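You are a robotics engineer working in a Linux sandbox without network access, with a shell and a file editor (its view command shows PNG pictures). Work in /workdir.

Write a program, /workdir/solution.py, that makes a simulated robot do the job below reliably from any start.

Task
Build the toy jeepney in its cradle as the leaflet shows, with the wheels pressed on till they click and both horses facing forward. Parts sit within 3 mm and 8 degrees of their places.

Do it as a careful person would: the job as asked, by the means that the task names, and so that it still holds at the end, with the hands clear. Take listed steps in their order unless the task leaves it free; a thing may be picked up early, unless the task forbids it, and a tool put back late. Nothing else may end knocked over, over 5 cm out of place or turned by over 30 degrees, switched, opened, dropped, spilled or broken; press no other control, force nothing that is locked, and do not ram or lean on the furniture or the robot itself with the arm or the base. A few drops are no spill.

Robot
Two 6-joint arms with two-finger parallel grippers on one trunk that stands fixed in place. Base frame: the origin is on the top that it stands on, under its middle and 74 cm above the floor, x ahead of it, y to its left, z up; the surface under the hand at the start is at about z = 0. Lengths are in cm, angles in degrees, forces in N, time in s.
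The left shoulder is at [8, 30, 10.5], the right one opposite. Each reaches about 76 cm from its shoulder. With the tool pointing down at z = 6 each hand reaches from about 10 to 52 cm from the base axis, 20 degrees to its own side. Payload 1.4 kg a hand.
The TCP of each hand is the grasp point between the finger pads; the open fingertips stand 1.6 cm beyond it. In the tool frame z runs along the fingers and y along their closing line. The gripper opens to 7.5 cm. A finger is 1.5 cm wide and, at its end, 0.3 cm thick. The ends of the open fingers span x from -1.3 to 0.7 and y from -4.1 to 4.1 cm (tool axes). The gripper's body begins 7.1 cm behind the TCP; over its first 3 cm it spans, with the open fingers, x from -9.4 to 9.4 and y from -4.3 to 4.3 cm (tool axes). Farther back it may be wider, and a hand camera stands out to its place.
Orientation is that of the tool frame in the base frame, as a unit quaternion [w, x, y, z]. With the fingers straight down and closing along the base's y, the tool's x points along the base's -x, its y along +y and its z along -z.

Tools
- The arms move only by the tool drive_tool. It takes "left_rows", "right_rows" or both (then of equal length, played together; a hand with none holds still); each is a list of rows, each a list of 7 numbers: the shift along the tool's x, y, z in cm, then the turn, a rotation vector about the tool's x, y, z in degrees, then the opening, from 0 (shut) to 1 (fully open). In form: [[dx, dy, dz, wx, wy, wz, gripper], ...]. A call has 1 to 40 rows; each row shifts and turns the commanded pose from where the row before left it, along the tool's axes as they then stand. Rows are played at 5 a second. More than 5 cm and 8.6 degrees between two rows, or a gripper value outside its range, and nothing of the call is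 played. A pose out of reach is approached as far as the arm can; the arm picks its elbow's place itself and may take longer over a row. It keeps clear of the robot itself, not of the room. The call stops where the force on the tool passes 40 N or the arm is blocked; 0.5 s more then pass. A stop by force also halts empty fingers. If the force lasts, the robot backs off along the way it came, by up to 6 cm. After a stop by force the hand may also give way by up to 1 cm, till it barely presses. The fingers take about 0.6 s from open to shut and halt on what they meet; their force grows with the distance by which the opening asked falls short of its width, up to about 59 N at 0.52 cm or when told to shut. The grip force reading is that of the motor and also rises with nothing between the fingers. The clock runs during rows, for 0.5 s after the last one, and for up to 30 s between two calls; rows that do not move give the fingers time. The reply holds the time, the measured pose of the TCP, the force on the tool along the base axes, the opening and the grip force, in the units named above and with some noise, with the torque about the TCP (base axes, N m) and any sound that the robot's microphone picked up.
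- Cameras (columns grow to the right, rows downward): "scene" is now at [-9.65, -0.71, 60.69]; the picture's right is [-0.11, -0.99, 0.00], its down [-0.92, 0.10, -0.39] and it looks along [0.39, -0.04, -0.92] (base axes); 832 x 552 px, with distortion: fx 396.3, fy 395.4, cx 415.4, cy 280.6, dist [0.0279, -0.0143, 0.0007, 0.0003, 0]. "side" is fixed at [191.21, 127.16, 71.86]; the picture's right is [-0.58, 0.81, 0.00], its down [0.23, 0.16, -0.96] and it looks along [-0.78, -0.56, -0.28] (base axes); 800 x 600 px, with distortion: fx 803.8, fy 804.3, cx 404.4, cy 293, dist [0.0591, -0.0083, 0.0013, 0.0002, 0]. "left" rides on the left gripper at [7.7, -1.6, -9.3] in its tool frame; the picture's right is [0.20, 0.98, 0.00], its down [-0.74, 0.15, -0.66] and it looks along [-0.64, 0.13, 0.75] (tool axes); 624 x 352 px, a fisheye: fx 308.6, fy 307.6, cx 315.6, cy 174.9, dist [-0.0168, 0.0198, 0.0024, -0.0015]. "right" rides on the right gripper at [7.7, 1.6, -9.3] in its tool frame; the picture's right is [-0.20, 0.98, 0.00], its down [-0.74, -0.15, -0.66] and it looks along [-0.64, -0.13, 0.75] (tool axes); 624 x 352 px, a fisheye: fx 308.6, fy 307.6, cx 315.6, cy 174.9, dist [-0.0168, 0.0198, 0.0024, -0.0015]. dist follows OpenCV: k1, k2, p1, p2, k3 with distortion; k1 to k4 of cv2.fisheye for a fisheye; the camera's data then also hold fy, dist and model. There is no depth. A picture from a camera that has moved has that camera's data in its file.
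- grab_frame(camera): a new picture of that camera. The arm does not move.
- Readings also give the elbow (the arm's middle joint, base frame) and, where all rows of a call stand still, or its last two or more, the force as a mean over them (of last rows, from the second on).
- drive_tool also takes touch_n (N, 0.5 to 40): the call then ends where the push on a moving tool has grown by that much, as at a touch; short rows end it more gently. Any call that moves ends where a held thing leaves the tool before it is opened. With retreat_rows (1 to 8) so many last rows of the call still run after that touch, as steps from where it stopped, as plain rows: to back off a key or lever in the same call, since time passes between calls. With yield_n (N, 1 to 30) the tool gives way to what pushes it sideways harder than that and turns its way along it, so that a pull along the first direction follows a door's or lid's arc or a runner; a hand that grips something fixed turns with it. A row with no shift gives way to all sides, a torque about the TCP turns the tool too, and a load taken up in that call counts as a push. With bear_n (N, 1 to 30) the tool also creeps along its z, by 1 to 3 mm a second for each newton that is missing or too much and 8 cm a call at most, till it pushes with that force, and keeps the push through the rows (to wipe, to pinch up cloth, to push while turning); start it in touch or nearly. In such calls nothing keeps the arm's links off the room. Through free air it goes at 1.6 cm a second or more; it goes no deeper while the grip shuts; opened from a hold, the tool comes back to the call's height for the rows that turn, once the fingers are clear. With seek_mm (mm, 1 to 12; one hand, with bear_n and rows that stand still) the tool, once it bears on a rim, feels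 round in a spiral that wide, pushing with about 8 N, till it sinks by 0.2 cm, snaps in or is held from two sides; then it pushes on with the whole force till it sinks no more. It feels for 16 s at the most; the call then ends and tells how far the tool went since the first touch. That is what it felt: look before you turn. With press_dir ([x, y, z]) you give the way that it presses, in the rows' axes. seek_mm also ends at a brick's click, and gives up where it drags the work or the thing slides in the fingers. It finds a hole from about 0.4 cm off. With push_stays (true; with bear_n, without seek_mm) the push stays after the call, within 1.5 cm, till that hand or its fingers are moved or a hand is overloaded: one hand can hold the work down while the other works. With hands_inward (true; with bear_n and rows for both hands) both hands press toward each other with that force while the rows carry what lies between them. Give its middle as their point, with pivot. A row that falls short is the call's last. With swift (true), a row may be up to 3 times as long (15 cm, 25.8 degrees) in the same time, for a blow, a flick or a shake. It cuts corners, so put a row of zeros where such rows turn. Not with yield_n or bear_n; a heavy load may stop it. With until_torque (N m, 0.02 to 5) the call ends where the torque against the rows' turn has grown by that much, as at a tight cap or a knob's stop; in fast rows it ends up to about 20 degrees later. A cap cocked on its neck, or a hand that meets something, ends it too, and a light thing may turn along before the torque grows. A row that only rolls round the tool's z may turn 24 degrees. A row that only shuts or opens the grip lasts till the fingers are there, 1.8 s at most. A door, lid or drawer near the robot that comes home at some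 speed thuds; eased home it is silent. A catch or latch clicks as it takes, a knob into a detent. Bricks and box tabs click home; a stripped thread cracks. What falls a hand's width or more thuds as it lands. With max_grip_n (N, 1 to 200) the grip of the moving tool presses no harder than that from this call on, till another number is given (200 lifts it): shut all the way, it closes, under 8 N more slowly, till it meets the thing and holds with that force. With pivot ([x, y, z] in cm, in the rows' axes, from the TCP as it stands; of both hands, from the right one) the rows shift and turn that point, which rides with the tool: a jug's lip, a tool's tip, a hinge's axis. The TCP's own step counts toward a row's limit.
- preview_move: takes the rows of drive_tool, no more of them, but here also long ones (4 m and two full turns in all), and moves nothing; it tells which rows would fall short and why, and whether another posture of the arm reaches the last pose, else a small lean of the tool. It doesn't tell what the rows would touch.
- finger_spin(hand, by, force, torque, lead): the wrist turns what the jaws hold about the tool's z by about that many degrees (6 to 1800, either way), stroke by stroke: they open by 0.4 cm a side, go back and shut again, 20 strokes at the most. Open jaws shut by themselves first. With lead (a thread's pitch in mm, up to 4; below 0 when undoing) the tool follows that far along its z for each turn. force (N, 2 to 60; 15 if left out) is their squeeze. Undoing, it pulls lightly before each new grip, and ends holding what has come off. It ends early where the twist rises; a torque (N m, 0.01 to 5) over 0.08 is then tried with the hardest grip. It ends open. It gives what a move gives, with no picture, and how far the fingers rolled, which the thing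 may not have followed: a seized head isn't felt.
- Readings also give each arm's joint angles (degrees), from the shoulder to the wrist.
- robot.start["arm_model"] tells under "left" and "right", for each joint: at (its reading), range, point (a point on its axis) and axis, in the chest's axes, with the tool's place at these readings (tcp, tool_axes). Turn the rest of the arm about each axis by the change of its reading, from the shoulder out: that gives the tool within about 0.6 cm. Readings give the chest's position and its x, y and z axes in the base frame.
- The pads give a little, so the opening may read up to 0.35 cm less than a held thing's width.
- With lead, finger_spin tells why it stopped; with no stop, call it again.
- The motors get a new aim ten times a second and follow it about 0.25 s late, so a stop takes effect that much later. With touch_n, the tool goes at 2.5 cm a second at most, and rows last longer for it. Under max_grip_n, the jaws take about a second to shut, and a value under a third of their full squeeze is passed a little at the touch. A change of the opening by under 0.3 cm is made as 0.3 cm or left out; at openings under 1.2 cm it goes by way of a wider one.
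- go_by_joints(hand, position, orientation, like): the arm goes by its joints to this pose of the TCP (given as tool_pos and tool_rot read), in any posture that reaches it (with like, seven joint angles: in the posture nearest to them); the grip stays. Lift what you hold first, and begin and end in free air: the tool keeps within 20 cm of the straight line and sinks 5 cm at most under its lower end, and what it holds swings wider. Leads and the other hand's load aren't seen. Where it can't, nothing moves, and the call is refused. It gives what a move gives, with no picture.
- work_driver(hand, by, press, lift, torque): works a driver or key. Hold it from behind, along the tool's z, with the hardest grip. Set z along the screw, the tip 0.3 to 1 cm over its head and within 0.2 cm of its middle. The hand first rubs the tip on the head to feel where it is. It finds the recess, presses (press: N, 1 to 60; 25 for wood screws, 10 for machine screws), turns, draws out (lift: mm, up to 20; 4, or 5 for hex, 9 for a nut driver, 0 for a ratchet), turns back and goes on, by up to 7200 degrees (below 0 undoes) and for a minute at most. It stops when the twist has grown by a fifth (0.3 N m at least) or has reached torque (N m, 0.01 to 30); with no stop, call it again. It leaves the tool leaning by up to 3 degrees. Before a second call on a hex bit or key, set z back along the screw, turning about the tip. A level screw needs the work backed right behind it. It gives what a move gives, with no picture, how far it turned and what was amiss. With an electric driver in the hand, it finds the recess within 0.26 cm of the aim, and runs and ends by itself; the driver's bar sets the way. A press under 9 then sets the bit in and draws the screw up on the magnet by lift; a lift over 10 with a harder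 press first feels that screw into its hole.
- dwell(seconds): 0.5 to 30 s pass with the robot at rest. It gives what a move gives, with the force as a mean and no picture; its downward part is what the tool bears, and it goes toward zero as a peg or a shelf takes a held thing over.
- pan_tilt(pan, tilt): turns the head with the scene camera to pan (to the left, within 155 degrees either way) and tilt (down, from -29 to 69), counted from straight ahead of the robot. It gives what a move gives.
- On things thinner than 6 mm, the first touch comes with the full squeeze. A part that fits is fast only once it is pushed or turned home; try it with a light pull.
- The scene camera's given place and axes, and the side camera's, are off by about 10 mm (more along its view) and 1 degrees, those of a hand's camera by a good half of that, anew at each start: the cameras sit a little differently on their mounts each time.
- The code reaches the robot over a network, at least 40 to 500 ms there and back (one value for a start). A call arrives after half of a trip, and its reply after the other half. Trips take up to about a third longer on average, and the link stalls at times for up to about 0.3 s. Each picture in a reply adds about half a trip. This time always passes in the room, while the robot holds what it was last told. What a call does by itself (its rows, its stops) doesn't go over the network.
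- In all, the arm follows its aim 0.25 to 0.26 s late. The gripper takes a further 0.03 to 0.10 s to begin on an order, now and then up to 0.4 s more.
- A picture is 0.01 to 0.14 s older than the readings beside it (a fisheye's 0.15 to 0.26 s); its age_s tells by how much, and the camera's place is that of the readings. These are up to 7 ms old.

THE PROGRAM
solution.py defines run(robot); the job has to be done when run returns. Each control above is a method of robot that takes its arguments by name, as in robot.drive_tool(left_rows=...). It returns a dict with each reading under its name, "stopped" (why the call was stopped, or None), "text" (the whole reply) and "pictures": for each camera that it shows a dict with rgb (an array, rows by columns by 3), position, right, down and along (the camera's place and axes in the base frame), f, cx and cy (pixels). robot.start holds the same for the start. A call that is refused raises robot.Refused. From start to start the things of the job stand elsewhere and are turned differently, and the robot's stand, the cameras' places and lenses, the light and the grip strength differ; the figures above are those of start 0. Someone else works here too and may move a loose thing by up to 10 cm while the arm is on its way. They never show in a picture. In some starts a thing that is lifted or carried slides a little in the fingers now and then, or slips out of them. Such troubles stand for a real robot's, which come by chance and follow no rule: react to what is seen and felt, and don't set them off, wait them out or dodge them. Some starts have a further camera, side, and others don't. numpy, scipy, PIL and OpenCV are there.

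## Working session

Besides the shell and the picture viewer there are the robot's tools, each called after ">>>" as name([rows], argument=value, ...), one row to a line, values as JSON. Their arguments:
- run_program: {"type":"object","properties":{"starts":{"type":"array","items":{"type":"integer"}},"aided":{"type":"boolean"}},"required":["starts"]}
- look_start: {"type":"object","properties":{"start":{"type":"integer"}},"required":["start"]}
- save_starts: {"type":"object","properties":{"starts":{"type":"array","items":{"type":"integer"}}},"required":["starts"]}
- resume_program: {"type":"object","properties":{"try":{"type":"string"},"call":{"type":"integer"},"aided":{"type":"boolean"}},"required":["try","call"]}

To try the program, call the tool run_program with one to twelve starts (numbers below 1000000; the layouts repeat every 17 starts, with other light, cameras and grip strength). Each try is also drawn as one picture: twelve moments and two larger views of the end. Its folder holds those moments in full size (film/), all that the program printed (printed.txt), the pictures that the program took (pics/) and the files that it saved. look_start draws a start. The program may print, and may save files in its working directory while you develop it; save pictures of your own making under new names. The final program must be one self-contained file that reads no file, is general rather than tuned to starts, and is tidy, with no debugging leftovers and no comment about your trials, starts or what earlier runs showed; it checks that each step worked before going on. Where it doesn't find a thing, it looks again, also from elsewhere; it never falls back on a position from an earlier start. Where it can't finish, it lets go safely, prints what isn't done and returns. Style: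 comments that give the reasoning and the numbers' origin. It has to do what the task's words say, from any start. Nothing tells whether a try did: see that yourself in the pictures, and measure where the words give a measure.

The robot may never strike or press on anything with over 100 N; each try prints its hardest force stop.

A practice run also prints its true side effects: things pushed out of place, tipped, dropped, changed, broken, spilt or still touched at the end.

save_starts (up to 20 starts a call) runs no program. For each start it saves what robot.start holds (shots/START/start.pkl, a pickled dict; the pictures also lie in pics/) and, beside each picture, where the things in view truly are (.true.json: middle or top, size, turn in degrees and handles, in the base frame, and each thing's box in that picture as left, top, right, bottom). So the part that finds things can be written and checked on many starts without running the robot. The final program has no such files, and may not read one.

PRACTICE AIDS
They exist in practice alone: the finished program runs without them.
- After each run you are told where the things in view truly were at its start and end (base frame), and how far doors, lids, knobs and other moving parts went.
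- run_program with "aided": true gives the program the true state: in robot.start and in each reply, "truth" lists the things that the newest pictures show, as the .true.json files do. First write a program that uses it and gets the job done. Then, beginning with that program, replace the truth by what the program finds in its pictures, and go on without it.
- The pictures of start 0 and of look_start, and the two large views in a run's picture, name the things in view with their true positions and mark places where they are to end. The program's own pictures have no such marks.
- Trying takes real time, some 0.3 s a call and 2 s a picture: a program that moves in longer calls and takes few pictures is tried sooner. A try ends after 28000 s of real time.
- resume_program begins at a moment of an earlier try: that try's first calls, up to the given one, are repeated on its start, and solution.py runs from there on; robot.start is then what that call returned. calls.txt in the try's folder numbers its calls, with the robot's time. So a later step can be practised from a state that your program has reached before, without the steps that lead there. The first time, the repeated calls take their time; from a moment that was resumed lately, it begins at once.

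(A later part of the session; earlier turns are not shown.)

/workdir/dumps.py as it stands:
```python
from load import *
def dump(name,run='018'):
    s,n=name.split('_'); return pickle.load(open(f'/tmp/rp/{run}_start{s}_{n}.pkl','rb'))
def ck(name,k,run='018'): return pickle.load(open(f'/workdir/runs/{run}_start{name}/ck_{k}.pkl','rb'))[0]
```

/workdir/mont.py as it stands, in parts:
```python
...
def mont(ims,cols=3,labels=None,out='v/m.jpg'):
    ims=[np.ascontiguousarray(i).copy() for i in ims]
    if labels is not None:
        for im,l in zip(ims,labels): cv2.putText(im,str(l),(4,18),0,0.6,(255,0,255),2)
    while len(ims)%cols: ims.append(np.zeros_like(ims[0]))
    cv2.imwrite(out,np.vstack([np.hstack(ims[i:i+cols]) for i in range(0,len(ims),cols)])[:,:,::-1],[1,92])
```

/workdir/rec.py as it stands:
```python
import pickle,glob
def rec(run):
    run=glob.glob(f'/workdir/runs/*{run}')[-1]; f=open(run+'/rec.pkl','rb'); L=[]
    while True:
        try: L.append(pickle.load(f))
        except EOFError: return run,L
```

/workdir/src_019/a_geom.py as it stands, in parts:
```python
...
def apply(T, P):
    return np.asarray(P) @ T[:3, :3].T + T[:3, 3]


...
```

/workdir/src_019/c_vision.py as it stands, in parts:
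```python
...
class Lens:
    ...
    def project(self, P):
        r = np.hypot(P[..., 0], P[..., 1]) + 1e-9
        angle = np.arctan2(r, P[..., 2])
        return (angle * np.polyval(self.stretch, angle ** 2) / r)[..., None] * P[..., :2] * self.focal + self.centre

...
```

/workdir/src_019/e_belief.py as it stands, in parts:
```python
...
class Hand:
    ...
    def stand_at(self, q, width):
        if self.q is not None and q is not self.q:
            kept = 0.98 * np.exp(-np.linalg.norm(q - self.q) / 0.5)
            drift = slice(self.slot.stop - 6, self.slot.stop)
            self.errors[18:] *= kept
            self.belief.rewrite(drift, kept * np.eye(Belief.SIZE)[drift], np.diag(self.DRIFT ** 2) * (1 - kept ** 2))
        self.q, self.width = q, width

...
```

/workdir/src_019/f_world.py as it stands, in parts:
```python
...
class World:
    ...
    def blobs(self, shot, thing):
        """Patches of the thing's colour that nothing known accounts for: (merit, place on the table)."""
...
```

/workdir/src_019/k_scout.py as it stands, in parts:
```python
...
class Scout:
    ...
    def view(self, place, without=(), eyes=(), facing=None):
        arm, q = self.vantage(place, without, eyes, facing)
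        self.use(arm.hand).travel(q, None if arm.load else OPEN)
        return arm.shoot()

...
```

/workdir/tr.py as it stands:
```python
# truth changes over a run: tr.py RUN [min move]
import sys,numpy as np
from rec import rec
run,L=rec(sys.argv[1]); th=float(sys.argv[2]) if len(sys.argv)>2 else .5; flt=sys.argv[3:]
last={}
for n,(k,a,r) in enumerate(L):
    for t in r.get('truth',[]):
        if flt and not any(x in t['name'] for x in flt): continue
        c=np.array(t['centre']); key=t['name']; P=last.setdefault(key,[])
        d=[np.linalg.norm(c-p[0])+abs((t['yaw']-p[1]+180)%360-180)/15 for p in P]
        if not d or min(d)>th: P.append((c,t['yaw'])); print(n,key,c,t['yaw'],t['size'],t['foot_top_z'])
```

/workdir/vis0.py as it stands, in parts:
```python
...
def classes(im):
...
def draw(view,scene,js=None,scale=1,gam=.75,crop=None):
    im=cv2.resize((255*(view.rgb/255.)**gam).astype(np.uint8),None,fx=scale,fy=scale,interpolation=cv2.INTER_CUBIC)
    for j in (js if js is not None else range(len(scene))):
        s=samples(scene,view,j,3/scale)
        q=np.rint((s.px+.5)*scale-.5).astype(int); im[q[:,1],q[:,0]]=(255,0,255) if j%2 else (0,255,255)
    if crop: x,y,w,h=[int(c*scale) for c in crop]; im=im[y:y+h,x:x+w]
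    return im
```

```bash
cd /workdir && export OMP_NUM_THREADS=1 OPENBLAS_NUM_THREADS=1 && cat > t120.py <<'EOF'
from dumps import *
ims=[]
for n in (26,62,106,259):
    B,shot,things,truth=dump(f'157_{n}','019'); W=B.world; B.sign.lost=True
    print(n,[(round(m,1),p.round(1).tolist()) for m,p in W.blobs(shot,B.sign)])
    im=draw(W,shot); c=shot.view.classes[0]
    ims+= [im, np.dstack([c[...,CREAM],c[...,WOOD],c[...,CREAM]*0])]
    shot.hand.stand_at(shot.q,shot.width); u=shot.view.project(apply(inv(shot.hand.camera.pose),(41.9,9.8,1.8) if n<200 else (45.7,8.8,.7))).astype(int)
    hsv=cv2.cvtColor(shot.view.image,cv2.COLOR_RGB2HSV); print(u,hsv[u[1]-12:u[1]+13:6,u[0]].round(2).tolist())
mont(ims,2,list(range(8)))
EOF
python t120.py
```

```text
26 [(np.float64(0.6), [33.4, -2.4]), (np.float64(14.3), [28.9, 7.8]), (np.float64(3.0), [63.9, 31.5]), (np.float64(7.2), [55.4, 30.3])]
[450 148] [[53.59000015258789, 0.6100000143051147, 72.62000274658203], [38.04999923706055, 0.6299999952316284, 90.52999877929688], [48.70000076293945, 0.6200000047683716, 105.62000274658203], [47.630001068115234, 0.699999988079071, 130.13999938964844], [49.38999938964844, 0.46000000834465027, 220.67999267578125]]
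62 [(np.float64(10.7), [41.4, 8.3]), (np.float64(8.0), [16.2, -12.9])]
[465 148] [[52.060001373291016, 0.5299999713897705, 141.3800048828125], [43.25, 0.5799999833106995, 160.2899932861328], [39.27000045776367, 0.6100000143051147, 169.25], [54.9900016784668, 0.5199999809265137, 190.16000366210938], [51.900001525878906, 0.6299999952316284, 228.99000549316406]]
106 [(np.float64(7.6), [22.8, 15.8])]
[519  63] [[50.709999084472656, 0.5600000023841858, 148.63999938964844], [37.619998931884766, 0.5299999713897705, 176.02000427246094], [44.7599983215332, 0.550000011920929, 178.9499969482422], [56.4900016784668, 0.5199999809265137, 187.75], [56.4900016784668, 0.5199999809265137, 187.75]]
259 [(np.float64(3.4), [42.2, 2.2]), (np.float64(16.5), [45.1, 8.4]), (np.float64(8.2), [57.1, 31.0])]
[304 108] [[45.310001373291016, 0.7799999713897705, 135.17999267578125], [54.06999969482422, 0.5199999809265137, 195.02999877929688], [42.470001220703125, 0.6100000143051147, 173.36000061035156], [37.25, 0.9200000166893005, 105.25], [49.2599983215332, 0.6399999856948853, 138.27999877929688]]
```

View /workdir/v/m.jpg

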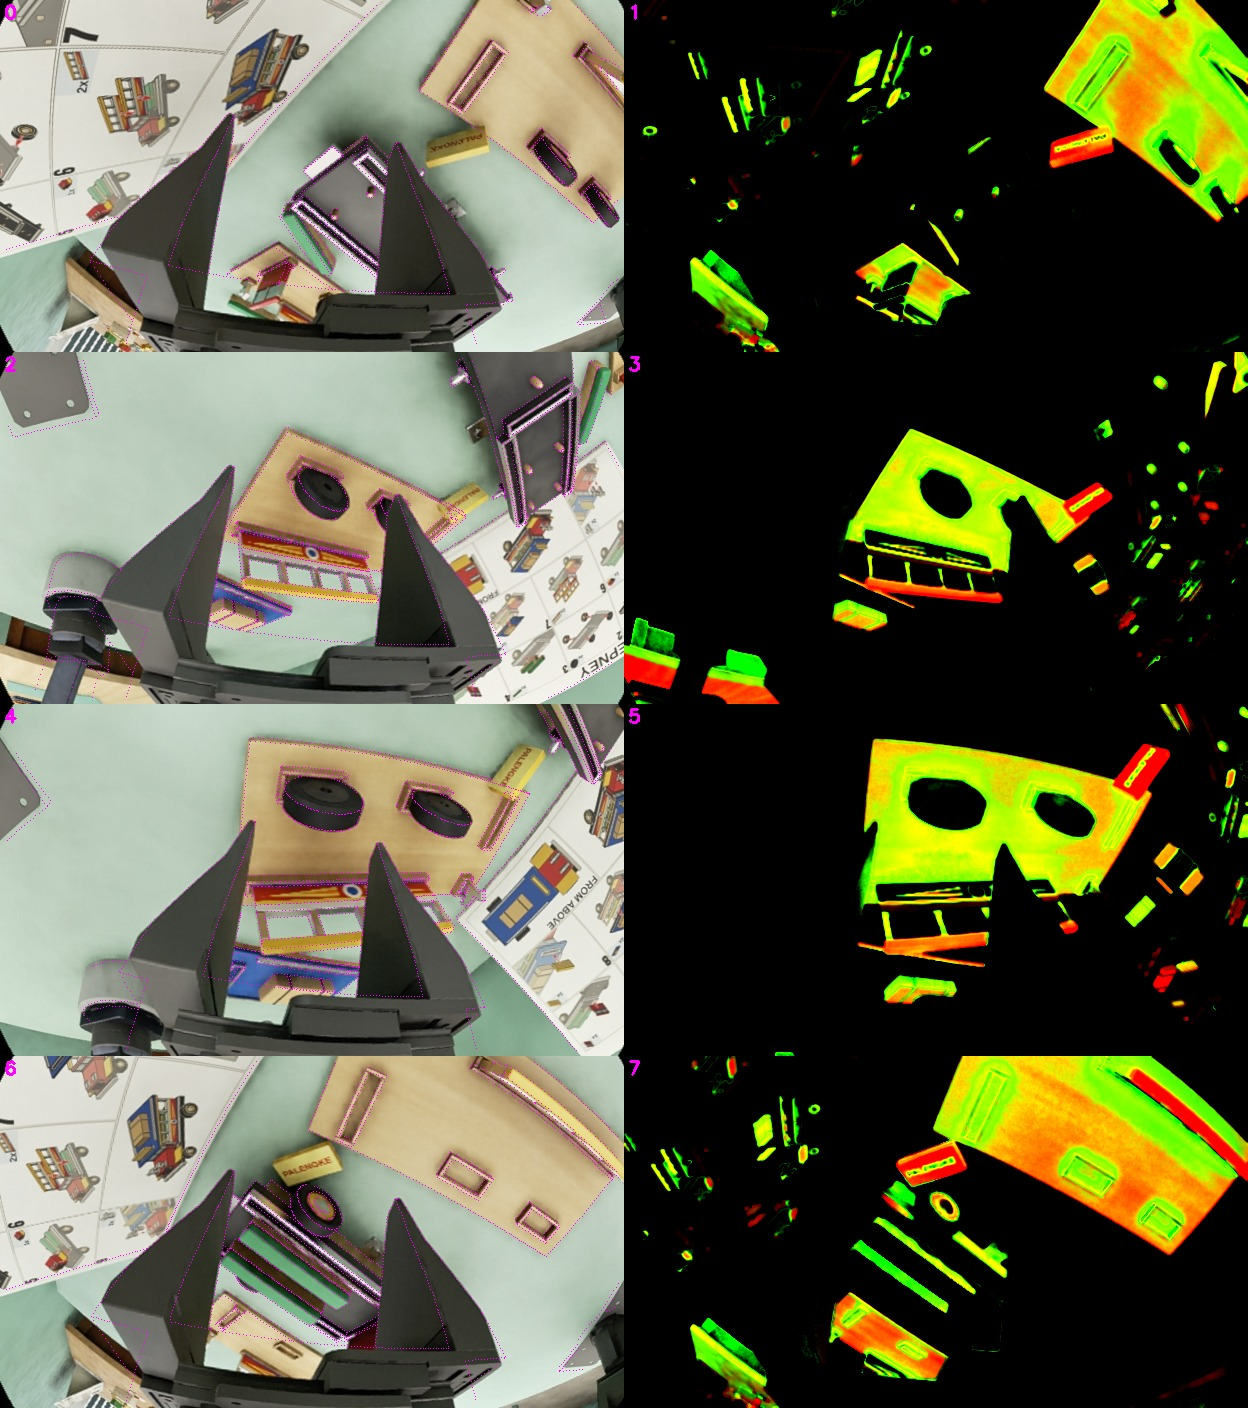

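```bash
cd /workdir && cat seg.sh; bash seg.sh 019_start166 322 348 230; echo ....; bash seg.sh 019_start166 430 530 230 | grep -v "l rows" | cut -c1-260
```

```text
# seg.sh RUN from to : condensed log
awk -v a=$2 -v b=$3 '$1+0>=a && $1+0<=b' $(ls -d runs/*$1)/log.txt | grep -v -E "   fit|corners" | sed -E 's/ +/ /g; s/ [0-9.]+ [0-9.]+m / /; s/in hand.*//; s/stops so far.*//; s/ w [0-9.]+//; s/look (.*)\|\|/look/' | cut -c1-${4:-130}
 322 look true 4.1 3.5 7.9 yaw 1 err 0.03 0.02 -0.21
 322 LEFT panel -0.05 -0.06 -0.18 | -1.2 0.1 -0.1
 323 l rows 9 lag 0.11 -0.30 0.10 | 0.1 0.2 0.6 F 3 1 2 
 324 look true 4.1 3.5 7.9 yaw 1 err 0.05 -0.04 -0.05
 324 LEFT panel -0.03 -0.10 -0.01 | -1.0 -0.0 -0.1
 324 MOVE roof left cost 2.5 grip 0.76 0.00 2.88 | 0.0 150.0 0.0 skew 0 0 0 to chassis
 325 l rows 28 lag -0.34 0.02 0.08 | 0.6 -0.6 0.4 F -3 6 -1 
 326 look true 8.8 -40.4 1.5 yaw -96 err -0.51 -0.33 -0.05
 327 l rows 3 lag -0.32 0.02 -0.00 | 0.2 -0.6 -0.2 F -1 3 0 
 328 l rows 4 lag -0.33 0.08 -0.00 | 0.1 -0.4 -0.2 F 2 -4 1 
 329 look true 8.8 -40.4 1.5 yaw -96 err -0.51 -0.32 -0.05
 330 l rows 5 lag -0.19 0.15 -0.01 | 0.1 0.2 -0.0 F -0 0 2 
 331 l rows 2 lag -0.12 0.11 -0.02 | 0.3 0.1 -0.1 F -2 6 0 
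 331 gripped 3.93 of 3.86 off -0.22 -0.01 0.00 | -0.2 -0.4 -0.1
 332 l rows 5 lag -0.34 0.10 -0.33 | -0.2 -0.2 0.2 F -0 1 -2 
 333 look true 8.7 -40.5 2.5 yaw -96 err -0.47 -0.24 0.10
 334 l rows 19 lag -0.45 -0.00 0.29 | 0.2 -0.1 -0.0 F -0 1 1 
 335 look true 2.7 0.0 14.6 yaw 0 err 0.02 -0.03 -0.01
 336 l rows 4 lag -0.48 -0.05 0.30 | 0.3 -0.2 -0.2 F 0 -0 1 
 337 look true 3.2 0.2 13.0 yaw 0 err 0.05 -0.13 -0.05
 338 l rows 2 lag -0.50 -0.09 0.21 | 0.3 -0.5 -0.3 F -3 1 -1 
 339 l rows 2 lag -0.59 -0.18 0.06 | 0.3 -0.5 0.1 F 7 -2 2 
 340 l rows 2 lag -0.46 -0.11 0.01 | 0.3 -0.3 0.1 F -2 1 -3 
 340 hover 0.16 -0.07 1.07 | 0.0 -0.2 -0.0 
 341 l rows 8 lag -0.45 -0.06 0.07 | 0.3 -0.3 0.3 F 6 -1 2 
 341 peck -0.01 -0.06 0.15 | -0.1 -0.0 0.1 aim 0.00 0.00 0.00 
 342 l rows 3 lag -0.43 -0.10 0.23 | 0.3 -0.2 0.3 F -3 0 -1 
 342 seated -0.05 0.04 0.09 | 0.0 -0.1 0.0 
 343 l rows 2 lag -0.42 -0.11 0.17 | 0.3 0.0 0.2 F -5 -0 -2 
 343 seated 0.04 0.01 0.14 | 0.1 -0.2 -0.0 
 344 l rows 8 lag -0.20 -0.16 -0.05 | 0.6 -0.0 0.4 F -0 -0 -2 
 345 look true 3.3 0.1 11.9 yaw 0 err 0.08 0.01 0.03
 345 LEFT roof 0.07 0.07 0.08 | -0.1 0.4 -0.1
 346 l rows 15 lag -0.05 -0.38 0.09 | 0.1 0.2 -0.2 F 3 -1 2 
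 347 look true 3.3 0.1 11.9 yaw 0 err -0.04 0.04 0.03
 347 LEFT roof -0.04 0.10 0.08 | -0.1 0.2 0.2
 347 MOVE sign left cost 22.2 grip -1.70 0.00 1.80 | 127.3 0.0 127.3 skew 0 0 0 to table
 348 l rows 24 lag -0.04 0.04 -0.07 | 0.5 -0.1 0.8 F 2 -1 2 
....
 430 seated -0.01 0.01 0.10 | 0.0 -0.0 -0.2 
 430 seated -0.01 0.01 0.10 | 0.0 -0.0 -0.2 
 432 look true -10.7 1.5 10.0 yaw 0 err 0.01 0.09 -0.03
 432 LEFT horse -0.01 -0.01 0.09 | 0.4 0.9 0.1
 434 look true -8.7 -0.1 6.8 yaw 0 err -0.18 0.03 -0.05
 434 LEFT bonnet -0.01 -0.03 -0.03 | 0.4 -0.3 0.2
 436 look true 4.0 0.2 11.9 yaw 0 err -0.07 -0.07 -0.02
 436 LEFT roof 0.62 0.15 0.03 | 0.5 0.6 -0.3
 438 look true 4.0 0.2 11.9 yaw 0 err -0.12 -0.07 -0.05
 438 LEFT roof 0.59 0.15 -0.01 | 0.0 0.2 -0.1
 440 r rows 25 lag -0.07 0.00 0.10 | 0.0 -0.0 -0.3 F -1 -0 1 
 441 look true 4.0 0.2 11.9 yaw 0 err -0.13 -0.09 -0.03
 441 LEFT roof 0.58 0.12 0.02 | 0.1 0.3 -0.2
 441 WRONG roof
 441 MOVE roof left cost 0.5 grip 0.90 0.00 2.96 | 0.0 160.0 0.0 skew 0 0 0 to chassis
 442 r rows 24 lag -0.05 -0.04 0.01 | -0.1 -0.2 0.1 F 1 -1 4 
 444 look true 4.0 0.2 11.9 yaw 0 err -0.09 -0.09 0.03
 446 look true 4.0 0.2 11.9 yaw 0 err -0.08 -0.09 0.03
 448 gripped 3.93 of 3.86 off -0.17 -0.03 0.04 | 0.2 0.2 0.4
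 449 look true 4.0 0.1 11.9 yaw 0 err -0.03 0.02 0.03
 453 look true 3.5 -0.2 11.9 yaw 0 err -0.11 0.06 0.05
 453 LEFT roof 0.03 -0.16 0.10 | -0.0 0.4 -0.3
 455 look true 3.5 -0.2 11.9 yaw 0 err -0.14 0.04 0.06
 455 LEFT roof 0.00 -0.18 0.10 | -0.1 0.2 0.1
 457 look true -8.7 -0.1 6.8 yaw 0 err -0.25 -0.05 0.09
 457 LEFT bonnet -0.07 -0.12 0.11 | 0.1 -0.5 0.3
 459 look true -8.7 -0.1 6.8 yaw 0 err -0.27 -0.03 -0.03
 459 LEFT bonnet -0.10 -0.10 -0.01 | -0.0 -0.3 0.5
 461 look true 3.5 -0.2 11.9 yaw 0 err -0.21 -0.01 -0.22
 461 LEFT roof -0.04 -0.23 -0.17 | -0.3 -0.9 -0.4
 463 look true 3.5 -0.2 11.9 yaw 0 err -0.18 -0.02 -0.15
 463 LEFT roof -0.02 -0.23 -0.11 | -0.3 -0.5 -0.4
 465 look true -4.7 -0.2 12.9 yaw 180 err -0.17 0.14 -0.09
 465 LEFT sign -1.02 0.03 0.04 | 0.3 -0.5 -0.0
 467 look true -4.7 -0.2 12.9 yaw 180 err -0.01 0.06 -0.05
 467 LEFT sign -1.06 0.06 -0.09 | 0.1 -0.6 -0.1
 469 look true -4.7 -0.2 12.9 yaw 180 err -0.06 0.08 -0.00
 469 LEFT sign -1.06 0.06 -0.10 | -0.1 -0.7 -0.1
 469 WRONG sign
 469 MOVE sign left cost 2.2 grip -0.40 0.00 2.51 | 0.0 160.0 0.0 skew 0 0 0 to roof
 471 look true -4.7 -0.2 12.9 yaw 180 err -0.05 0.09 -0.00
 473 look true -4.7 -0.2 12.9 yaw 180 err -0.04 0.10 -0.01
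 476 gripped 5.1 of 5.12 off -0.06 -0.08 0.04 | 0.3 -0.2 0.1
 478 look true -4.6 -0.2 14.3 yaw 180 err -0.10 0.09 0.02
 480 look true -3.8 -0.1 15.6 yaw 180 err -0.12 0.07 0.05
 482 look true -3.8 -0.3 14.1 yaw 180 err -0.10 0.11 0.02
 485 hover 0.08 0.03 1.04 | 0.0 -0.0 0.2 
 486 peck -0.02 -0.07 0.20 | 0.1 -0.0 -0.2 aim 0.00 0.00 0.00 
 487 seated -0.02 -0.04 0.21 | 0.1 -0.0 -0.2 
 489 look true -3.6 -0.2 12.9 yaw 181 err -0.16 0.01 0.03
 489 LEFT sign -0.16 -0.03 -0.02 | -0.2 1.4 0.5
 491 look true -8.7 -0.1 6.8 yaw 0 err -0.24 0.04 -0.02
 491 LEFT bonnet -0.08 -0.01 0.00 | 0.5 -0.0 0.3
 493 look true 3.5 -0.2 11.9 yaw 0 err -0.08 -0.03 -0.07
 493 LEFT roof 0.05 -0.23 -0.02 | 0.5 0.5 -0.2
 495 look true 3.5 -0.2 11.9 yaw 0 err -0.08 0.03 -0.04
 495 LEFT roof 0.07 -0.18 0.00 | 0.1 0.1 0.1
 497 look true -3.6 -0.2 12.9 yaw 181 err -0.12 0.07 -0.15
 497 LEFT sign 0.06 -0.11 -0.02 | -0.3 -0.6 0.7
 499 look true -3.6 -0.2 12.9 yaw 181 err -0.13 0.02 0.14
 499 LEFT sign 0.09 -0.06 0.20 | 0.1 -4.8 0.7
 501 look true -3.6 -0.2 12.9 yaw 181 err -0.04 0.02 0.01
 501 LEFT sign 0.17 -0.09 0.08 | -0.4 -3.6 0.4
 503 look true -10.6 -1.7 10.0 yaw 1 err -0.11 0.16 -0.26
 503 LEFT horse 0.05 0.04 -0.15 | -1.9 -0.8 1.2
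 505 look true -10.6 -1.7 10.0 yaw 1 err -0.12 0.15 -0.26
 505 LEFT horse 0.05 0.05 -0.14 | -2.0 -0.7 1.2
 507 look true -10.6 -1.7 10.0 yaw 1 err -0.07 0.07 -0.08
 507 LEFT horse 0.08 -0.03 0.05 | -1.7 0.4 1.8
 509 look true -10.6 -1.7 10.0 yaw 1 err -0.18 3.24 -0.12
 509 LEFT horse -0.01 -0.01 0.00 | 0.0 0.0 0.1
 511 look true -10.6 -1.7 10.0 yaw 1 err -0.18 3.25 -0.11
 511 LEFT horse -0.01 -0.01 0.00 | 0.0 0.0 0.1
 513 r rows 20 lag -0.04 0.00 0.06 | 0.1 0.1 -0.5 F -2 -3 1 
 514 look true -10.6 -1.7 10.0 yaw 1 err -0.17 3.25 -0.11
 514 LEFT horse -0.01 -0.01 0.00 | 0.0 0.0 0.1
 514 WRONG horse
 515 r rows 20 lag -0.00 0.07 0.01 | -0.1 -0.0 0.4 F 2 -0 3 
 517 look true -8.7 -0.1 6.8 yaw 0 err -0.24 0.04 -0.02
 517 horse 1 26.3 38.5 1.8 0.43 26.2 39.4 1.1 up -0.54 0.00 -0.84 y 50
 517 horse 1 23.6 63.7 1.8 0.24 24.3 63.2 1.2 up -0.79 0.00 -0.62 y 110
 517 horse 1 46.9 34.7 1.8 0.36 48.0 36.1 0.4 up 0.00 1.00 0.00 y 140
 517 horse 1 38.4 80.9 1.8 0.23 38.9 82.5 1.2 up -0.79 0.00 -0.62 y -70
 517 horse 1 24.9 22.8 1.8 0.34 23.8 23.7 1.1 up -0.54 0.00 -0.84 y -140
 519 look horse! 0.25/2.0/47, hand 0.80/0.5/847, left board 0.73/1.9/281, right board 0.81/0.5/130 
 519 horse 1 26.2 39.4 1.1 0.58 26.1 39.5 1.1 up -0.54 0.00 -0.84 y 50
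 521 look hand 0.85/0.4/900, bonnet 0.47/1.4/659, chassis! 0.26/0.5/242, windscreen! 0.35/0.7/62, wheel! 0.18/0.9/69, wheel 0.99/0.5/42 
 521 horse 2 26.1 39.5 1.1 0.49 26.1 39.4 1.1 up -0.54 0.00 -0.84 y 40
 523 look hand 0.79/0.4/882, bonnet 0.50/1.3/500, chassis! 0.28/1.2/221 
 523 horse 3 26.1 39.4 1.1 0.53 26.2 39.3 1.1 up -0.54 0.00 -0.84 y 40
 525 r rows 19 lag -0.09 0.01 0.21 | 0.1 -0.0 -0.5 F -0 0 2 
 526 look hand 0.57/0.4/856, wheel 0.40/2.6/462, bonnet 0.74/1.1/440, roof 0.54/1.5/304, chassis 0.37/1.5/248, panel 0.35/1.3/164, windscreen 0.57/0.8/71, sign! 0.31/0.9/47, right board 0.78/1.2/87 
 526 horse 4 26.2 39.3 1.1 0.49 26.3 39.2 1.1 up -0.54 0.00 -0.84 y 40
 526 MOVE horse left cost 20.4 grip -0.55 0.00 1.20 | 0.0 40.0 0.0 skew 0 0 0 to table
 527 r rows 19 lag -0.11 -0.09 0.02 | -0.0 -0.1 0.4 F 2 -1 2 
 529 look true -24.9 1.3 1.1 yaw 181 err 0.00 0.17 -0.04
```

```bash
cd /workdir && python tr.py 019_start166 0.15 roof sign horse | awk '$1>345 && $1<530' | cut -c1-110 | grep -v "^3[45]" | head -70; bash seg.sh 019_start166 364 396 200 | cut -c1-200
```

```text
360 route sign [22.3 -8.3  1.4] -87.0 [0.7, 5.2, 2.6] [1.1, 1.8]
361 route sign [22.2 -8.4  0.9] -125.0 [0.7, 5.2, 2.6] [0.6, 1.3]
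362 route sign [22.3 -8.5  0.8] 150.0 [0.7, 5.2, 2.6] [0.5, 1.2]
363 route sign [22.3 -8.5  0.4] -145.0 [0.7, 5.2, 2.6] [0.1, 0.8]
364 route sign [22.2 -8.5  0.4] -151.0 [0.7, 5.2, 2.6] [0.0, 0.7]
365 route sign [22.2 -8.5  0.4] 102.0 [0.7, 5.2, 2.6] [0.0, 0.7]
374 route sign [22.3 -8.5  0.4] 115.0 [0.7, 5.2, 2.6] [0.1, 0.8]
375 route sign [22.3 -8.6  1.7] 146.0 [0.7, 5.2, 2.6] [1.3, 2.0]
377 route sign [40.1 23.8 15.5] 136.0 [0.7, 5.2, 2.6] [14.1, 16.9]
379 route sign [40.6 23.4 13.9] 135.0 [0.7, 5.2, 2.6] [12.6, 15.2]
381 route sign [40.5 23.2 13.9] 135.0 [0.7, 5.2, 2.6] [12.6, 15.2]
383 route sign [40.5 23.1 14.1] 135.0 [0.7, 5.2, 2.6] [12.8, 15.4]
384 toy roof [45.7 18.1 11.9] -45.0 [18.0, 8.7, 2.9] [10.5, 13.4]
384 route sign [40.5 23.1 13.5] 135.0 [0.7, 5.2, 2.6] [12.1, 14.8]
386 toy roof [46.  18.  11.9] -45.0 [18.0, 8.7, 2.9] [10.5, 13.4]
387 route sign [40.2 23.4 14.1] 135.0 [0.7, 5.2, 2.6] [12.8, 15.5]
389 route sign [40.3 23.5 14. ] 135.0 [0.7, 5.2, 2.6] [12.6, 15.3]
390 toy roof [46.1 17.8 11.9] -45.0 [18.0, 8.7, 2.9] [10.5, 13.4]
390 route sign [40.6 23.4 13.5] 135.0 [0.7, 5.2, 2.6] [12.2, 14.8]
391 route sign [40.4 23.7 13.2] 135.0 [0.7, 5.2, 2.6] [11.9, 14.5]
392 route sign [40.5 23.6 12.9] 135.0 [0.7, 5.2, 2.6] [11.6, 14.2]
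402 toy horse [31.8  2.   3.7] -130.0 [3.0, 0.8, 3.6] [1.9, 5.5]
404 toy horse [34.1 27.  12.7] -45.0 [3.0, 0.8, 3.6] [10.9, 14.5]
406 toy horse [34.6 26.9 11. ] -45.0 [3.0, 0.8, 3.6] [9.1, 12.8]
408 toy horse [34.4 26.9 10.7] -45.0 [3.0, 0.8, 3.6] [8.9, 12.6]
411 toy horse [34.4 26.8 10.1] -45.0 [3.0, 0.8, 3.6] [8.3, 11.9]
421 toy horse [60.1 39.5  2.6] 39.0 [3.0, 0.8, 3.6] [0.8, 4.4]
422 toy horse [60.  39.5  3.6] 39.0 [3.0, 0.8, 3.6] [1.8, 5.4]
424 toy horse [36.4 29.6 12.7] -44.0 [3.0, 0.8, 3.6] [10.9, 14.5]
426 toy horse [36.5 29.  11.1] -45.0 [3.0, 0.8, 3.6] [9.3, 12.9]
428 toy horse [36.6 29.  10.9] -45.0 [3.0, 0.8, 3.6] [9.1, 12.8]
429 toy horse [36.7 29.1 10.2] -45.0 [3.0, 0.8, 3.6] [8.4, 12.0]
430 toy horse [36.6 29.1 10. ] -45.0 [3.0, 0.8, 3.6] [8.2, 11.8]
448 route sign [40.3 23.5 12.9] 135.0 [0.7, 5.2, 2.6] [11.6, 14.2]
450 toy horse [26.5 39.   1.1] 136.0 [3.0, 0.8, 3.6] [-1.2, 3.4]
450 toy horse [34.5 26.8 10. ] -44.0 [3.0, 0.8, 3.6] [8.2, 11.8]
450 route sign [39.8 23.9 12.9] 135.0 [0.7, 5.2, 2.6] [11.6, 14.2]
452 toy roof [45.5 17.9 11.9] -45.0 [18.0, 8.7, 2.9] [10.5, 13.4]
452 route sign [39.7 23.7 12.9] 135.0 [0.7, 5.2, 2.6] [11.6, 14.2]
477 route sign [39.8 23.6 14.3] 135.0 [0.7, 5.2, 2.6] [13.0, 15.6]
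479 route sign [40.4 23.1 15.6] 135.0 [0.7, 5.2, 2.6] [14.3, 17.0]
481 route sign [40.3 23.  14.1] 135.0 [0.7, 5.2, 2.6] [12.8, 15.4]
483 route sign [40.5 22.9 13.9] 135.0 [0.7, 5.2, 2.6] [12.6, 15.2]
485 route sign [40.6 22.8 14. ] 135.0 [0.7, 5.2, 2.6] [12.6, 15.3]
486 route sign [40.4 22.9 13.1] 134.0 [0.7, 5.2, 2.6] [11.8, 14.4]
488 route sign [40.5 22.9 12.9] 136.0 [0.7, 5.2, 2.6] [11.6, 14.2]
 364 l rows 3 lag 0.10 -0.19 0.07 | 0.2 0.4 -0.1 F 3 -3 7 
 364 seated -0.01 -0.03 0.02 | 0.0 0.0 -0.0 
 365 l rows 8 lag 0.14 -0.13 -0.45 | 0.3 0.3 0.0 F 1 -1 -3 
 366 look true 5.7 -35.4 0.4 yaw 147 err -0.29 -0.01 -0.04
 366 LEFT sign -0.02 0.01 0.06 | -0.6 -2.0 -0.5
 366 MOVE sign left cost 12.2 grip -1.55 0.00 2.20 | 0.0 130.0 0.0 skew 0 0 0 to roof
 367 l rows 31 lag 0.24 0.15 -0.30 | -0.3 0.0 0.7 F 1 6 -1 
 368 look true 5.7 -35.4 0.4 yaw 147 err -0.33 0.03 -0.06
 369 l rows 4 lag 0.14 0.21 -0.22 | -0.7 -0.1 0.6 F 0 2 1 
 370 look true 5.7 -35.4 0.4 yaw 147 err -0.32 0.06 -0.07
 371 l rows 4 lag 0.25 0.30 -0.30 | -0.8 -0.3 0.0 F -1 -4 -0 
 372 look true 5.7 -35.4 0.4 yaw 147 err -0.32 0.06 -0.06
 373 l rows 5 lag 0.15 0.24 -0.12 | -0.5 -0.2 0.1 F 1 0 2 
 374 l rows 2 lag 0.12 0.20 -0.19 | -0.4 -0.2 0.1 F 0 3 1 
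 374 gripped 5.1 of 5.12 off 0.17 0.07 -0.09 | -0.4 -0.0 -0.0
 375 l rows 5 lag 0.29 0.17 -0.33 | -0.4 -0.3 -0.1 F -1 -0 -2 
 376 look true 5.8 -35.4 1.7 yaw 190 err -0.32 0.04 -0.06
 377 l rows 25 lag -0.21 0.06 0.27 | 0.5 -0.1 -0.5 F 0 1 2 
 378 look true -4.5 0.1 15.5 yaw 181 err 0.18 0.01 0.01
 379 l rows 4 lag -0.25 0.03 0.23 | 0.6 -0.4 -0.4 F 2 2 2 
 380 look true -3.9 0.2 13.9 yaw 180 err 0.14 0.01 -0.08
 381 l rows 2 lag -0.30 -0.00 0.12 | 0.5 -0.5 -0.4 F 4 1 2 
 382 l rows 2 lag -0.24 -0.09 0.11 | 0.8 -0.3 -0.4 F 2 -1 0 
 383 l rows 2 lag -0.15 -0.13 0.11 | 0.7 -0.1 -0.4 F 4 0 1 
 383 hover 0.06 0.03 1.13 | -0.1 -0.2 -0.1 
 384 l rows 8 lag 0.19 -0.02 0.19 | 0.1 0.5 -0.3 F 0 0 4 
 384 peck 0.19 -0.12 0.50 | -0.4 -0.7 -0.3 aim 0.00 0.00 0.00 
 385 l rows 9 lag 0.20 -0.01 0.24 | 0.4 0.5 -0.3 F 1 1 5 
 385 peck 0.02 -0.04 0.53 | -0.0 -0.3 0.0 aim -0.05 0.02 0.00 
 386 l rows 9 lag 0.24 0.07 0.20 | 0.3 0.8 -0.3 F 0 0 3 
 386 peck -0.09 -0.09 0.54 | -0.1 -0.5 0.0 aim -0.18 0.02 0.00 
 387 l rows 3 lag -0.07 0.11 0.18 | 0.2 0.4 -0.1 F -3 -2 -1 
 388 look true -4.2 -0.1 14.1 yaw 180 err 0.22 0.07 -0.04
 389 l rows 2 lag -0.13 0.14 0.18 | 0.1 -0.1 -0.0 F 3 1 2 
 389 hover -0.21 0.06 1.00 | -0.2 0.5 -0.1 
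 390 l rows 8 lag 0.23 0.11 0.26 | -0.1 0.6 -0.3 F 0 1 4 
 390 peck 0.01 0.16 0.51 | 0.1 -0.7 -0.3 aim -0.16 0.10 0.00 
 391 l rows 9 lag -0.04 0.10 0.25 | 0.2 0.0 -0.3 F 1 2 1 
 391 peck -0.24 0.05 0.26 | 0.2 0.2 0.1 aim -0.14 0.02 0.00 
 392 l rows 3 lag -0.12 -0.05 0.20 | 0.3 -0.2 -0.1 F -2 -1 -0 
 392 seated -0.16 0.17 -0.02 | -0.1 0.2 0.2 
 393 l rows 2 lag -0.17 -0.06 0.14 | 0.4 -0.1 -0.1 F 2 1 1 
 393 seated -0.13 0.03 0.01 | 0.0 -0.1 0.1 
 394 l rows 8 lag -0.14 -0.07 0.12 | 0.7 -0.2 -0.0 F 1 -1 -2 
 395 look true -4.2 0.2 12.9 yaw 180 err 0.23 0.00 -0.13
 395 LEFT sign -0.12 0.06 -0.12 | 0.1 -0.2 0.4
 395 MOVE horse left cost 0.4 grip -0.30 0.00 2.82 | 0.0 170.0 0.0 skew 0 0 0 to bonnet
 396 l rows 17 lag -0.04 0.02 -0.02 | 0.3 -0.2 0.7 F -1 0 -0 
```

```bash
cd /workdir && cat src/m_seat.py src/i_grips.py
```

```text
# ----------------------------------------------------------------------------------------------
# Bringing a held part into its seat. The play there is 1.5 mm, and friction leaves the arm about
# as far from where it is sent. So the part pecks at the seat, and each miss improves the next aim.
# ----------------------------------------------------------------------------------------------
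def likeliest_hole(misses, sight, across, play):
    """The offset to try next, given those at which the part has met the rim; `across` projects onto
    the ways in which it can miss. Pictures err by 1 mm, and by 1.5 mm more along the line of sight."""
    errors = np.random.default_rng(0).standard_t(4, (250, 4))
    spots = (0.1 * errors[:, :3] + 0.15 * errors[:, 3:] * sight) @ across
    spots = np.vstack([sign * spots[np.linalg.norm(spots, axis=1) < 0.5] for sign in SIDES])
    chance = np.prod(1 - 0.9 * ramp(cdist(spots, misses @ across), 1.3 * play, 0.7 * play), axis=1)
    return spots[(ramp(cdist(spots, spots), 1.6 * play, 0.4 * play) @ chance).argmax()]


# How high the rim or the pegs stand over a seat, if not the 0.72 cm of most slots.
SEAT_DEPTH = {"roof": 0.55, "sign": 0.6, "bench": 0.82, "bonnet": 0.82}


class Seating:
    def __init__(self, arm, seat):
        self.arm, self.seat, self.part, self.way = arm, seat, arm.load, unit(way_out_of(seat))
        self.on_axle = abs(self.way @ UP) < 0.5
        self.depth, self.play = (1.05, 0.19) if self.on_axle else (SEAT_DEPTH.get(self.part.kind, 0.72), 0.15)
        self.above = max(self.depth + 0.35, 1.1)
        self.aside, self.misses, self.lead, self.hovers = np.zeros(3), [], None, False
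        # The camera sees a panel edge-on and can't tell well where its ends are. So it goes in toe
        # first, slides up to the slot's end and then lowers its heel, as one does by hand.
        on_chassis = seat.holder is not None and seat.holder.kind == "chassis"
        self.toe_first = on_chassis and self.part.kind == "panel"
        self.toe = toe = np.array([7.46 * np.sign(self.part.local[0, 0]) * self.toe_first, 0, 0])
        self.heel_up = shift(toe - 0.5 * unit(toe)) @ pose(rot(3 * DEG * np.cross(UP, unit(toe)))) @ shift(-toe)
        # Such a panel can't miss lengthwise, and nor can the roof.
        lengthwise = seat_pose(seat)[:3, 0] * (on_chassis and self.part.kind in ("panel", "roof"))
        self.across = np.eye(3) - np.outer(self.way, self.way) - np.outer(lengthwise, lengthwise)

    def aim(self, gap, stance=None):
        """The tool's pose with the part `gap` cm short of its seat."""
        stance = self.heel_up if stance is None else stance
        return shift(gap * self.way + self.aside) @ seat_pose(self.seat) @ stance @ inv(self.part.local)

    def offset(self, q):
        """From the seat to the part, with the arm in this posture."""
        return apply(self.arm.hand.pose_at(q) @ self.part.local, self.toe) - apply(seat_pose(self.seat), self.toe)

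    @property
    def short(self):
        return self.offset(self.arm.q) @ self.way

    def lower(self, to, stance=None):
        """Goes down in short steps, so as not to press hard on a rim. Gives how short it ends."""
        arm = self.arm
        for _ in range(6):
            before, step = self.short, min(self.short - to, 0.33)
            if step < 0.12 or self.way @ arm.force > 12:
                break
            arm.glide(self.aim(before - step, stance), 0.2)
            trace("seated", self, arm, self.seat)
            if before - self.short < step / 3:
                break
        return self.short

    def lifted(self):
        """Commands that draw the part straight out and bring it over the present aim."""
        out = shift((self.above - self.short) * self.way) @ self.arm.hand.pose
        return [self.arm.command_for(T, self.lead) for T in (out, self.aim(self.above))]

    def hover(self):
        """Brings the part to rest over the present aim, and notes the arm's lead in free air."""
        self.arm.settle(self.aim(self.above - 0.05), 0.11)
        self.lead, self.hovers = self.arm.lead, True
        trace("hover", self, self.arm, self.seat)

    def peck(self):
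        """One try; True if the part has gone home. Half of the arm's error at the rim is taken to
        come back the next time: the rest is chance."""
        arm, rise, self.hovers = self.arm, [self.arm.command] if self.hovers else self.lifted(), False
        arm.play(rise + between_poses(rise[-1], arm.command_for(self.aim(self.depth - 0.45), self.lead), 0.17, 1))
        trace("peck", self, arm, self.seat)
        met, error, way = arm.q, arm.lead - self.lead, self.way @ arm.reading[:3, :3]
        seems_in = not self.on_axle and self.short < self.depth - 0.1
        if self.press() if self.on_axle else seems_in and self.go_home():
            return True
        self.misses.append(met)
        self.lead += 0.5 * (error - np.r_[way * (error[:3] @ way), 0, 0, 0])
        sight = unit(seat_pose(self.seat)[:3, 3] - arm.hand.camera.pose[:3, 3])
        self.aside = likeliest_hole(np.array([self.offset(q) for q in self.misses]), sight, self.across, self.play)
        if seems_in:        # where the tool was held up, the robot may have taken back its command
            arm.play(self.lifted())
            self.hover()
        return False

    def go_home(self):
        """Lowers the part to the bottom; False if it is held up, or has slid off the rim."""
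        arm = self.arm
        if self.toe_first:
            if self.lower(0.2) > 0.47:
                return False
            slide = arm.line_to(shift(seat_pose(self.seat)[:3, :3] @ unit(self.toe) * 0.8) @ arm.hand.pose, 0.25)
            arm.play(slide + arm.line_to(self.aim(0.25, shift(0.3 * unit(self.toe))), 0.2, slide[-1]))
            trace("seated", self, arm, self.seat)
        # Where the part has met the rim, that tells its height better than the pictures do.
        rim = max((self.offset(q) @ self.way for q in self.misses), default=0)
        # Bonnet and roof lie loose, so what stands on them is not pressed down.
        bottom = 0.08 if self.seat.holder.kind in ("bonnet", "roof") else -0.05
        if self.lower(bottom, np.eye(4)) > np.clip(max(rim - 0.45, self.depth - 0.42), 0.22, 0.45):
            return False
        astray = self.part.pose[:3, 3] - seat_pose(self.seat)[:3, 3] - self.aside
        if np.linalg.norm(astray @ self.across) > 0.5:
            return False
        if not self.toe_first:
            self.centre(self.aim(self.short + 0.1))
            trace("seated", self, arm, self.seat)
        return True

    def centre(self, T):
        """On its way down, friction leads the arm up to 2 mm aside. That is made up before letting go:
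        nothing stops the roof lengthwise, and the play of parts that sit on other parts adds up."""
        middle = apply(self.part.local, self.part.shape.centre)
        for _ in range(5 if self.part.kind == "roof" else 2):
            if np.linalg.norm((apply(T, middle) - apply(self.arm.hand.pose, middle))[:2]) > 0.07:
                self.arm.glide(T, 0.2)

    def press(self):
        """Pushes a wheel along its axle, harder and harder, until it is heard to click. Grip and cradle
        give 0.3 mm a newton or more; a wheel that stays shorter than that has missed the axle's tip,
        and a harder push would only tilt the chassis."""
        arm, unloaded, clicks = self.arm, self.arm.reading, self.arm.clicks
        for newtons, within in ((10, 0.25), (16, 0.15), (22, 0), (28, -0.15), (34, 0)):
            stopped = arm.lean(newtons, -self.way, unloaded)
            trace("press", newtons, self.short, untwist(inv(unloaded) @ arm.reading) / spread(1, 1))
            if stopped or arm.clicks > clicks or not -1.2 < self.short < within:
                break
        arm.relax()
        return arm.clicks > clicks


# ----------------------------------------------------------------------------------------------
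# Grips. A grip is the tool's pose in a part's frame. Grips that differ only by a turn under
# which the part looks the same form a family: any member may take it and any other set it down.
# ----------------------------------------------------------------------------------------------
def off_centre(spot, axis, offsets, cost):
    """Spots to either side, for a part that lies flat: the tips then stay above the table. They
    stand 0.7 cm beyond the spot, and 1 cm at a slant."""
    return [(np.add(spot, side * by * np.eye(3)[axis]), cost + by) for side in SIDES for by in offsets]


# Per kind: closing axis, width there, and pairs of (where the pads go, extra cost).
FACES = {
    "wheel": [(0, 4.36, [((0, 0.15, 0), 0), *off_centre((0, 0, 0), 1, [0.5], 0.5)])],
    "bench": [(1, 1.5, [((0, 0, 1.8), 0), ((-2.2, 0, 1.8), 0.5), ((-4.2, 0, 1.8), 1.5), ((-3.5, 0, 0.9), 2)])],
    "bonnet": [(1, 5.46, [((0, 0, 2.2), 0), ((-2, 0, 2.3), 0.7), ((2, 0, 2.3), 0.7)]),
               (0, 2.44, [((-1.79, side * 1.6, 4.1), 8) for side in SIDES])],       # by a horse's socket
    "roof": [(1, 3.86, [((1.3, 0, 2.15), 0), ((-1.2, 0, 2.15), 0.3)])],
    "panel": [(1, 0.66, [((x, 0, 5.0), (x / 5) ** 2) for x in (0, -3.6, 3.6, -6.6, 6.6)])],
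    "windscreen": [(0, 0.66, [((0, y, 5.0), abs(y) / 4) for y in (0, -2.3, 2.3)]), (1, 6.06, [((0, 0, 4.6), 0.8)])],
    "sign": [(0, 0.66, [((0, 0, 1.7), 0)]), (1, 5.12, [((0, 0, 1.7), 0.8)])],
    "horse": [(1, 0.58, [((-0.05, 0, 1.95), 0), ((-0.9, 0, 2.6), 1.0), ((0.7, 0, 2.2), 1.2)])],
}
# More of them for a part that has tumbled.
EDGES = {
    "wheel": [(0, 4.36, off_centre((0, 0, 0), 1, [0.8], 1.5))],
    "bench": [(2, 2.12, off_centre((-3.5, 0, 1.06), 1, [0.35], 2) + off_centre((0, 0, 1.06), 1, [0.35], 1.5))],
    "bonnet": [(1, 5.46, [(spot, 1) for spot in ((0, 0, -0.1), (3.2, 0, 0.3), (-3.2, 0, 0.3), (3.3, 0, 1.0))])],
    "panel": [(2, 6.17, off_centre((-4.5, 0, 3.08), 1, [0.55, 0.8], 2.5) + off_centre((4.5, 0, 3.08), 1, [0.55, 0.8], 2.5))],
    "windscreen": [(1, 6.06, off_centre((0, 0, 3.2), 0, [0.55, 0.8], 2.5))],
    "sign": [(1, 5.12, off_centre((0, 0, 1.7), 0, [0.55, 0.8], 2.5))],
    "horse": [(0, 2.38, off_centre((0.18, 0, 1.7), 1, [0.55, 0.8], 4))],
}
SPARE_TO_TAKE, SPARE_TO_LEAVE = 1.2, 0.7    # cm that the fingers open beyond the part's width
LIFT = 1.5 * UP     # frees a part from any slot or peg, with 0.7 cm to spare

# A place for a part: its pose in a holder's frame (None: the table), the shift that frees it,
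# and the turn with which the part is held there before it is let go of.
Seat = collections.namedtuple("Seat", "holder local way_out slant", defaults=[np.eye(4)])


def seat_pose(seat):
    return (seat.local if seat.holder is None else seat.holder.pose @ seat.local) @ seat.slant


def way_out_of(seat):
    return seat.way_out if seat.holder is None else seat.holder.pose[:3, :3] @ seat.way_out


def same_looking_turns(part):
    """What comes from a board is kept the way round that it had there."""
    if part.kind == "wheel":
        return np.array([pose(rot([0, a, 0])) for a in np.arange(0, 360, 15) * DEG])
    return np.array([np.eye(4)] + [HALF_TURN] * (part.kind in LOOK_ALIKE_TURNED and part.found_loose))


@functools.lru_cache(maxsize=None)
def grips_on(kind, tumbled):
    """Rows of (pose, width, extra cost), for every tilt at which the hand keeps clear of the part."""
    rows = []
    for (axis, width, spots), sign in itertools.product(FACES[kind] + EDGES.get(kind, []) * tumbled, SIDES):
        closing, fingers = sign * np.eye(3)[axis], np.eye(3)[axis - 1]
        balls = hand_balls(round(min(width + 0.6, OPEN), 1), 0)
        for (spot, cost), tilt in itertools.product(spots, np.arange(0, 360, 10) * DEG):
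            T = pose(np.c_[np.cross(closing, fingers), closing, fingers] @ rot([0, tilt, 0]), spot) @ shift(-PAD)
            if (SHAPES[kind].distance(apply(T, balls[:, :3])) > balls[:, 3] - 0.05).all():
                rows.append((T, width, cost))
    return rows


class Grips:
    """All grips on a part, family after family; if it is in a hand, that grip comes first."""

    def __init__(self, part):
        rows = [(inv(part.local), part.holder.width, 0)] if isinstance(part.holder, Hand) else []
        poses, widths, costs = map(np.array, zip(*rows, *grips_on(part.kind, part.tumbled)))
        turns = same_looking_turns(part)
        self.size, self.pose = len(turns), (turns @ poses[:, None]).reshape(-1, 4, 4)
        self.width, self.cost = np.repeat(widths, self.size), np.repeat(costs, self.size)

    def keep_clear_of(self, riders):
        """Makes those grips dear at which the hand would touch what stands on the part."""
        for rider, k in itertools.product(riders, range(len(self.pose))):
            balls = hand_balls(round(min(self.width[k] + SPARE_TO_TAKE, OPEN), 1), 0)
            self.cost[k] += 20 * (gaps(apply(self.pose[k], balls[:, :3]), balls[:, 3], [(rider.shape, rider.local)]).min() < 0.3)

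    def best_in_family(self, costs):
        """For each grip (last axis), the least cost among the members of its family."""
        return np.repeat(costs.reshape(*costs.shape[:-1], -1, self.size).min(-1), self.size, axis=-1)


def skewed(X, lean, turn, below):
    """For tool poses X, the step that leans the closing line and turns it about the upright, about
    points that lie `below` the pads."""
    up, steps = X[:, 2, :3], np.tile(np.eye(4), (len(X), 1, 1))
    leaned, pivot = Rotation.from_rotvec(lean * DEG * np.cross(up, (0, 1, 0))), PAD - below[:, None] * up
    turned = Rotation.from_rotvec(turn * DEG * up) * leaned
    steps[:, :3, :3], steps[:, :3, 3] = turned.as_matrix(), pivot - turned.apply(pivot)
    return steps


def straddles(shape, T, opening):
    """Whether the open fingers can come to the pose T, in a part's frame, without touching it."""
    balls = hand_balls(round(opening, 1), 0)
    balls = np.vstack([balls[balls[:, 2] > -5] - (0, 0, back, 0) for back in (0, 1.5)])
    return (shape.distance(apply(T, balls[:, :3])) - balls[:, 3]).min() > 0.2


def pose_costs(space, X, widths, openings, way_out, slack=0):
    """The cost (inf: impossible) of working at tool poses X: the hand has to come and go along its
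    fingers at that opening, and to make the shift `way_out` at that width. Upright and roomy is cheap.
    With `slack` at 1, the margins that the joints' limits and the hand's balls have are given up."""
    cost, jaws = np.full(len(X), np.inf), np.broadcast_to(np.c_[widths, np.minimum(openings, OPEN)], (len(X), 2))
    hand, possible = space.hand, X[:, 2, 2] < -0.3
    for shut, wide in np.unique(jaws[possible], axis=0):
        i = np.flatnonzero(possible & (jaws == (shut, wide)).all(1))
        clear, room = np.full(len(X), FAR), np.full(len(X), np.inf)
        for back, out, space.width in ((0, 0, wide), (STAND_OFF / 2, 0, wide), (0, 1, shut), (0, 0, shut), (STAND_OFF, 0, wide)):
            q, to_limits = hand.postures(shift(out * way_out) @ X[i] @ shift(0, 0, -back))
            room[i] = np.minimum(room[i], to_limits)
            if back < STAND_OFF:        # at a pinch, half the stand-off will do
                i, q = (array[to_limits > (1 - 1.5 * slack) * DEG] for array in (i, q))
            if len(i):
                clear[i] = np.minimum(clear[i], space.clearance(q))
            i = i[clear[i] > -0.15 * slack]
        cost[i] = 2 * (np.arccos(np.clip(-X[i, 2, 2], -1, 1)) ** 2 + ramp(room[i], 12 * DEG, 0) ** 2 +
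                       ramp(clear[i], 0.6, 0) ** 2)
    return cost
```

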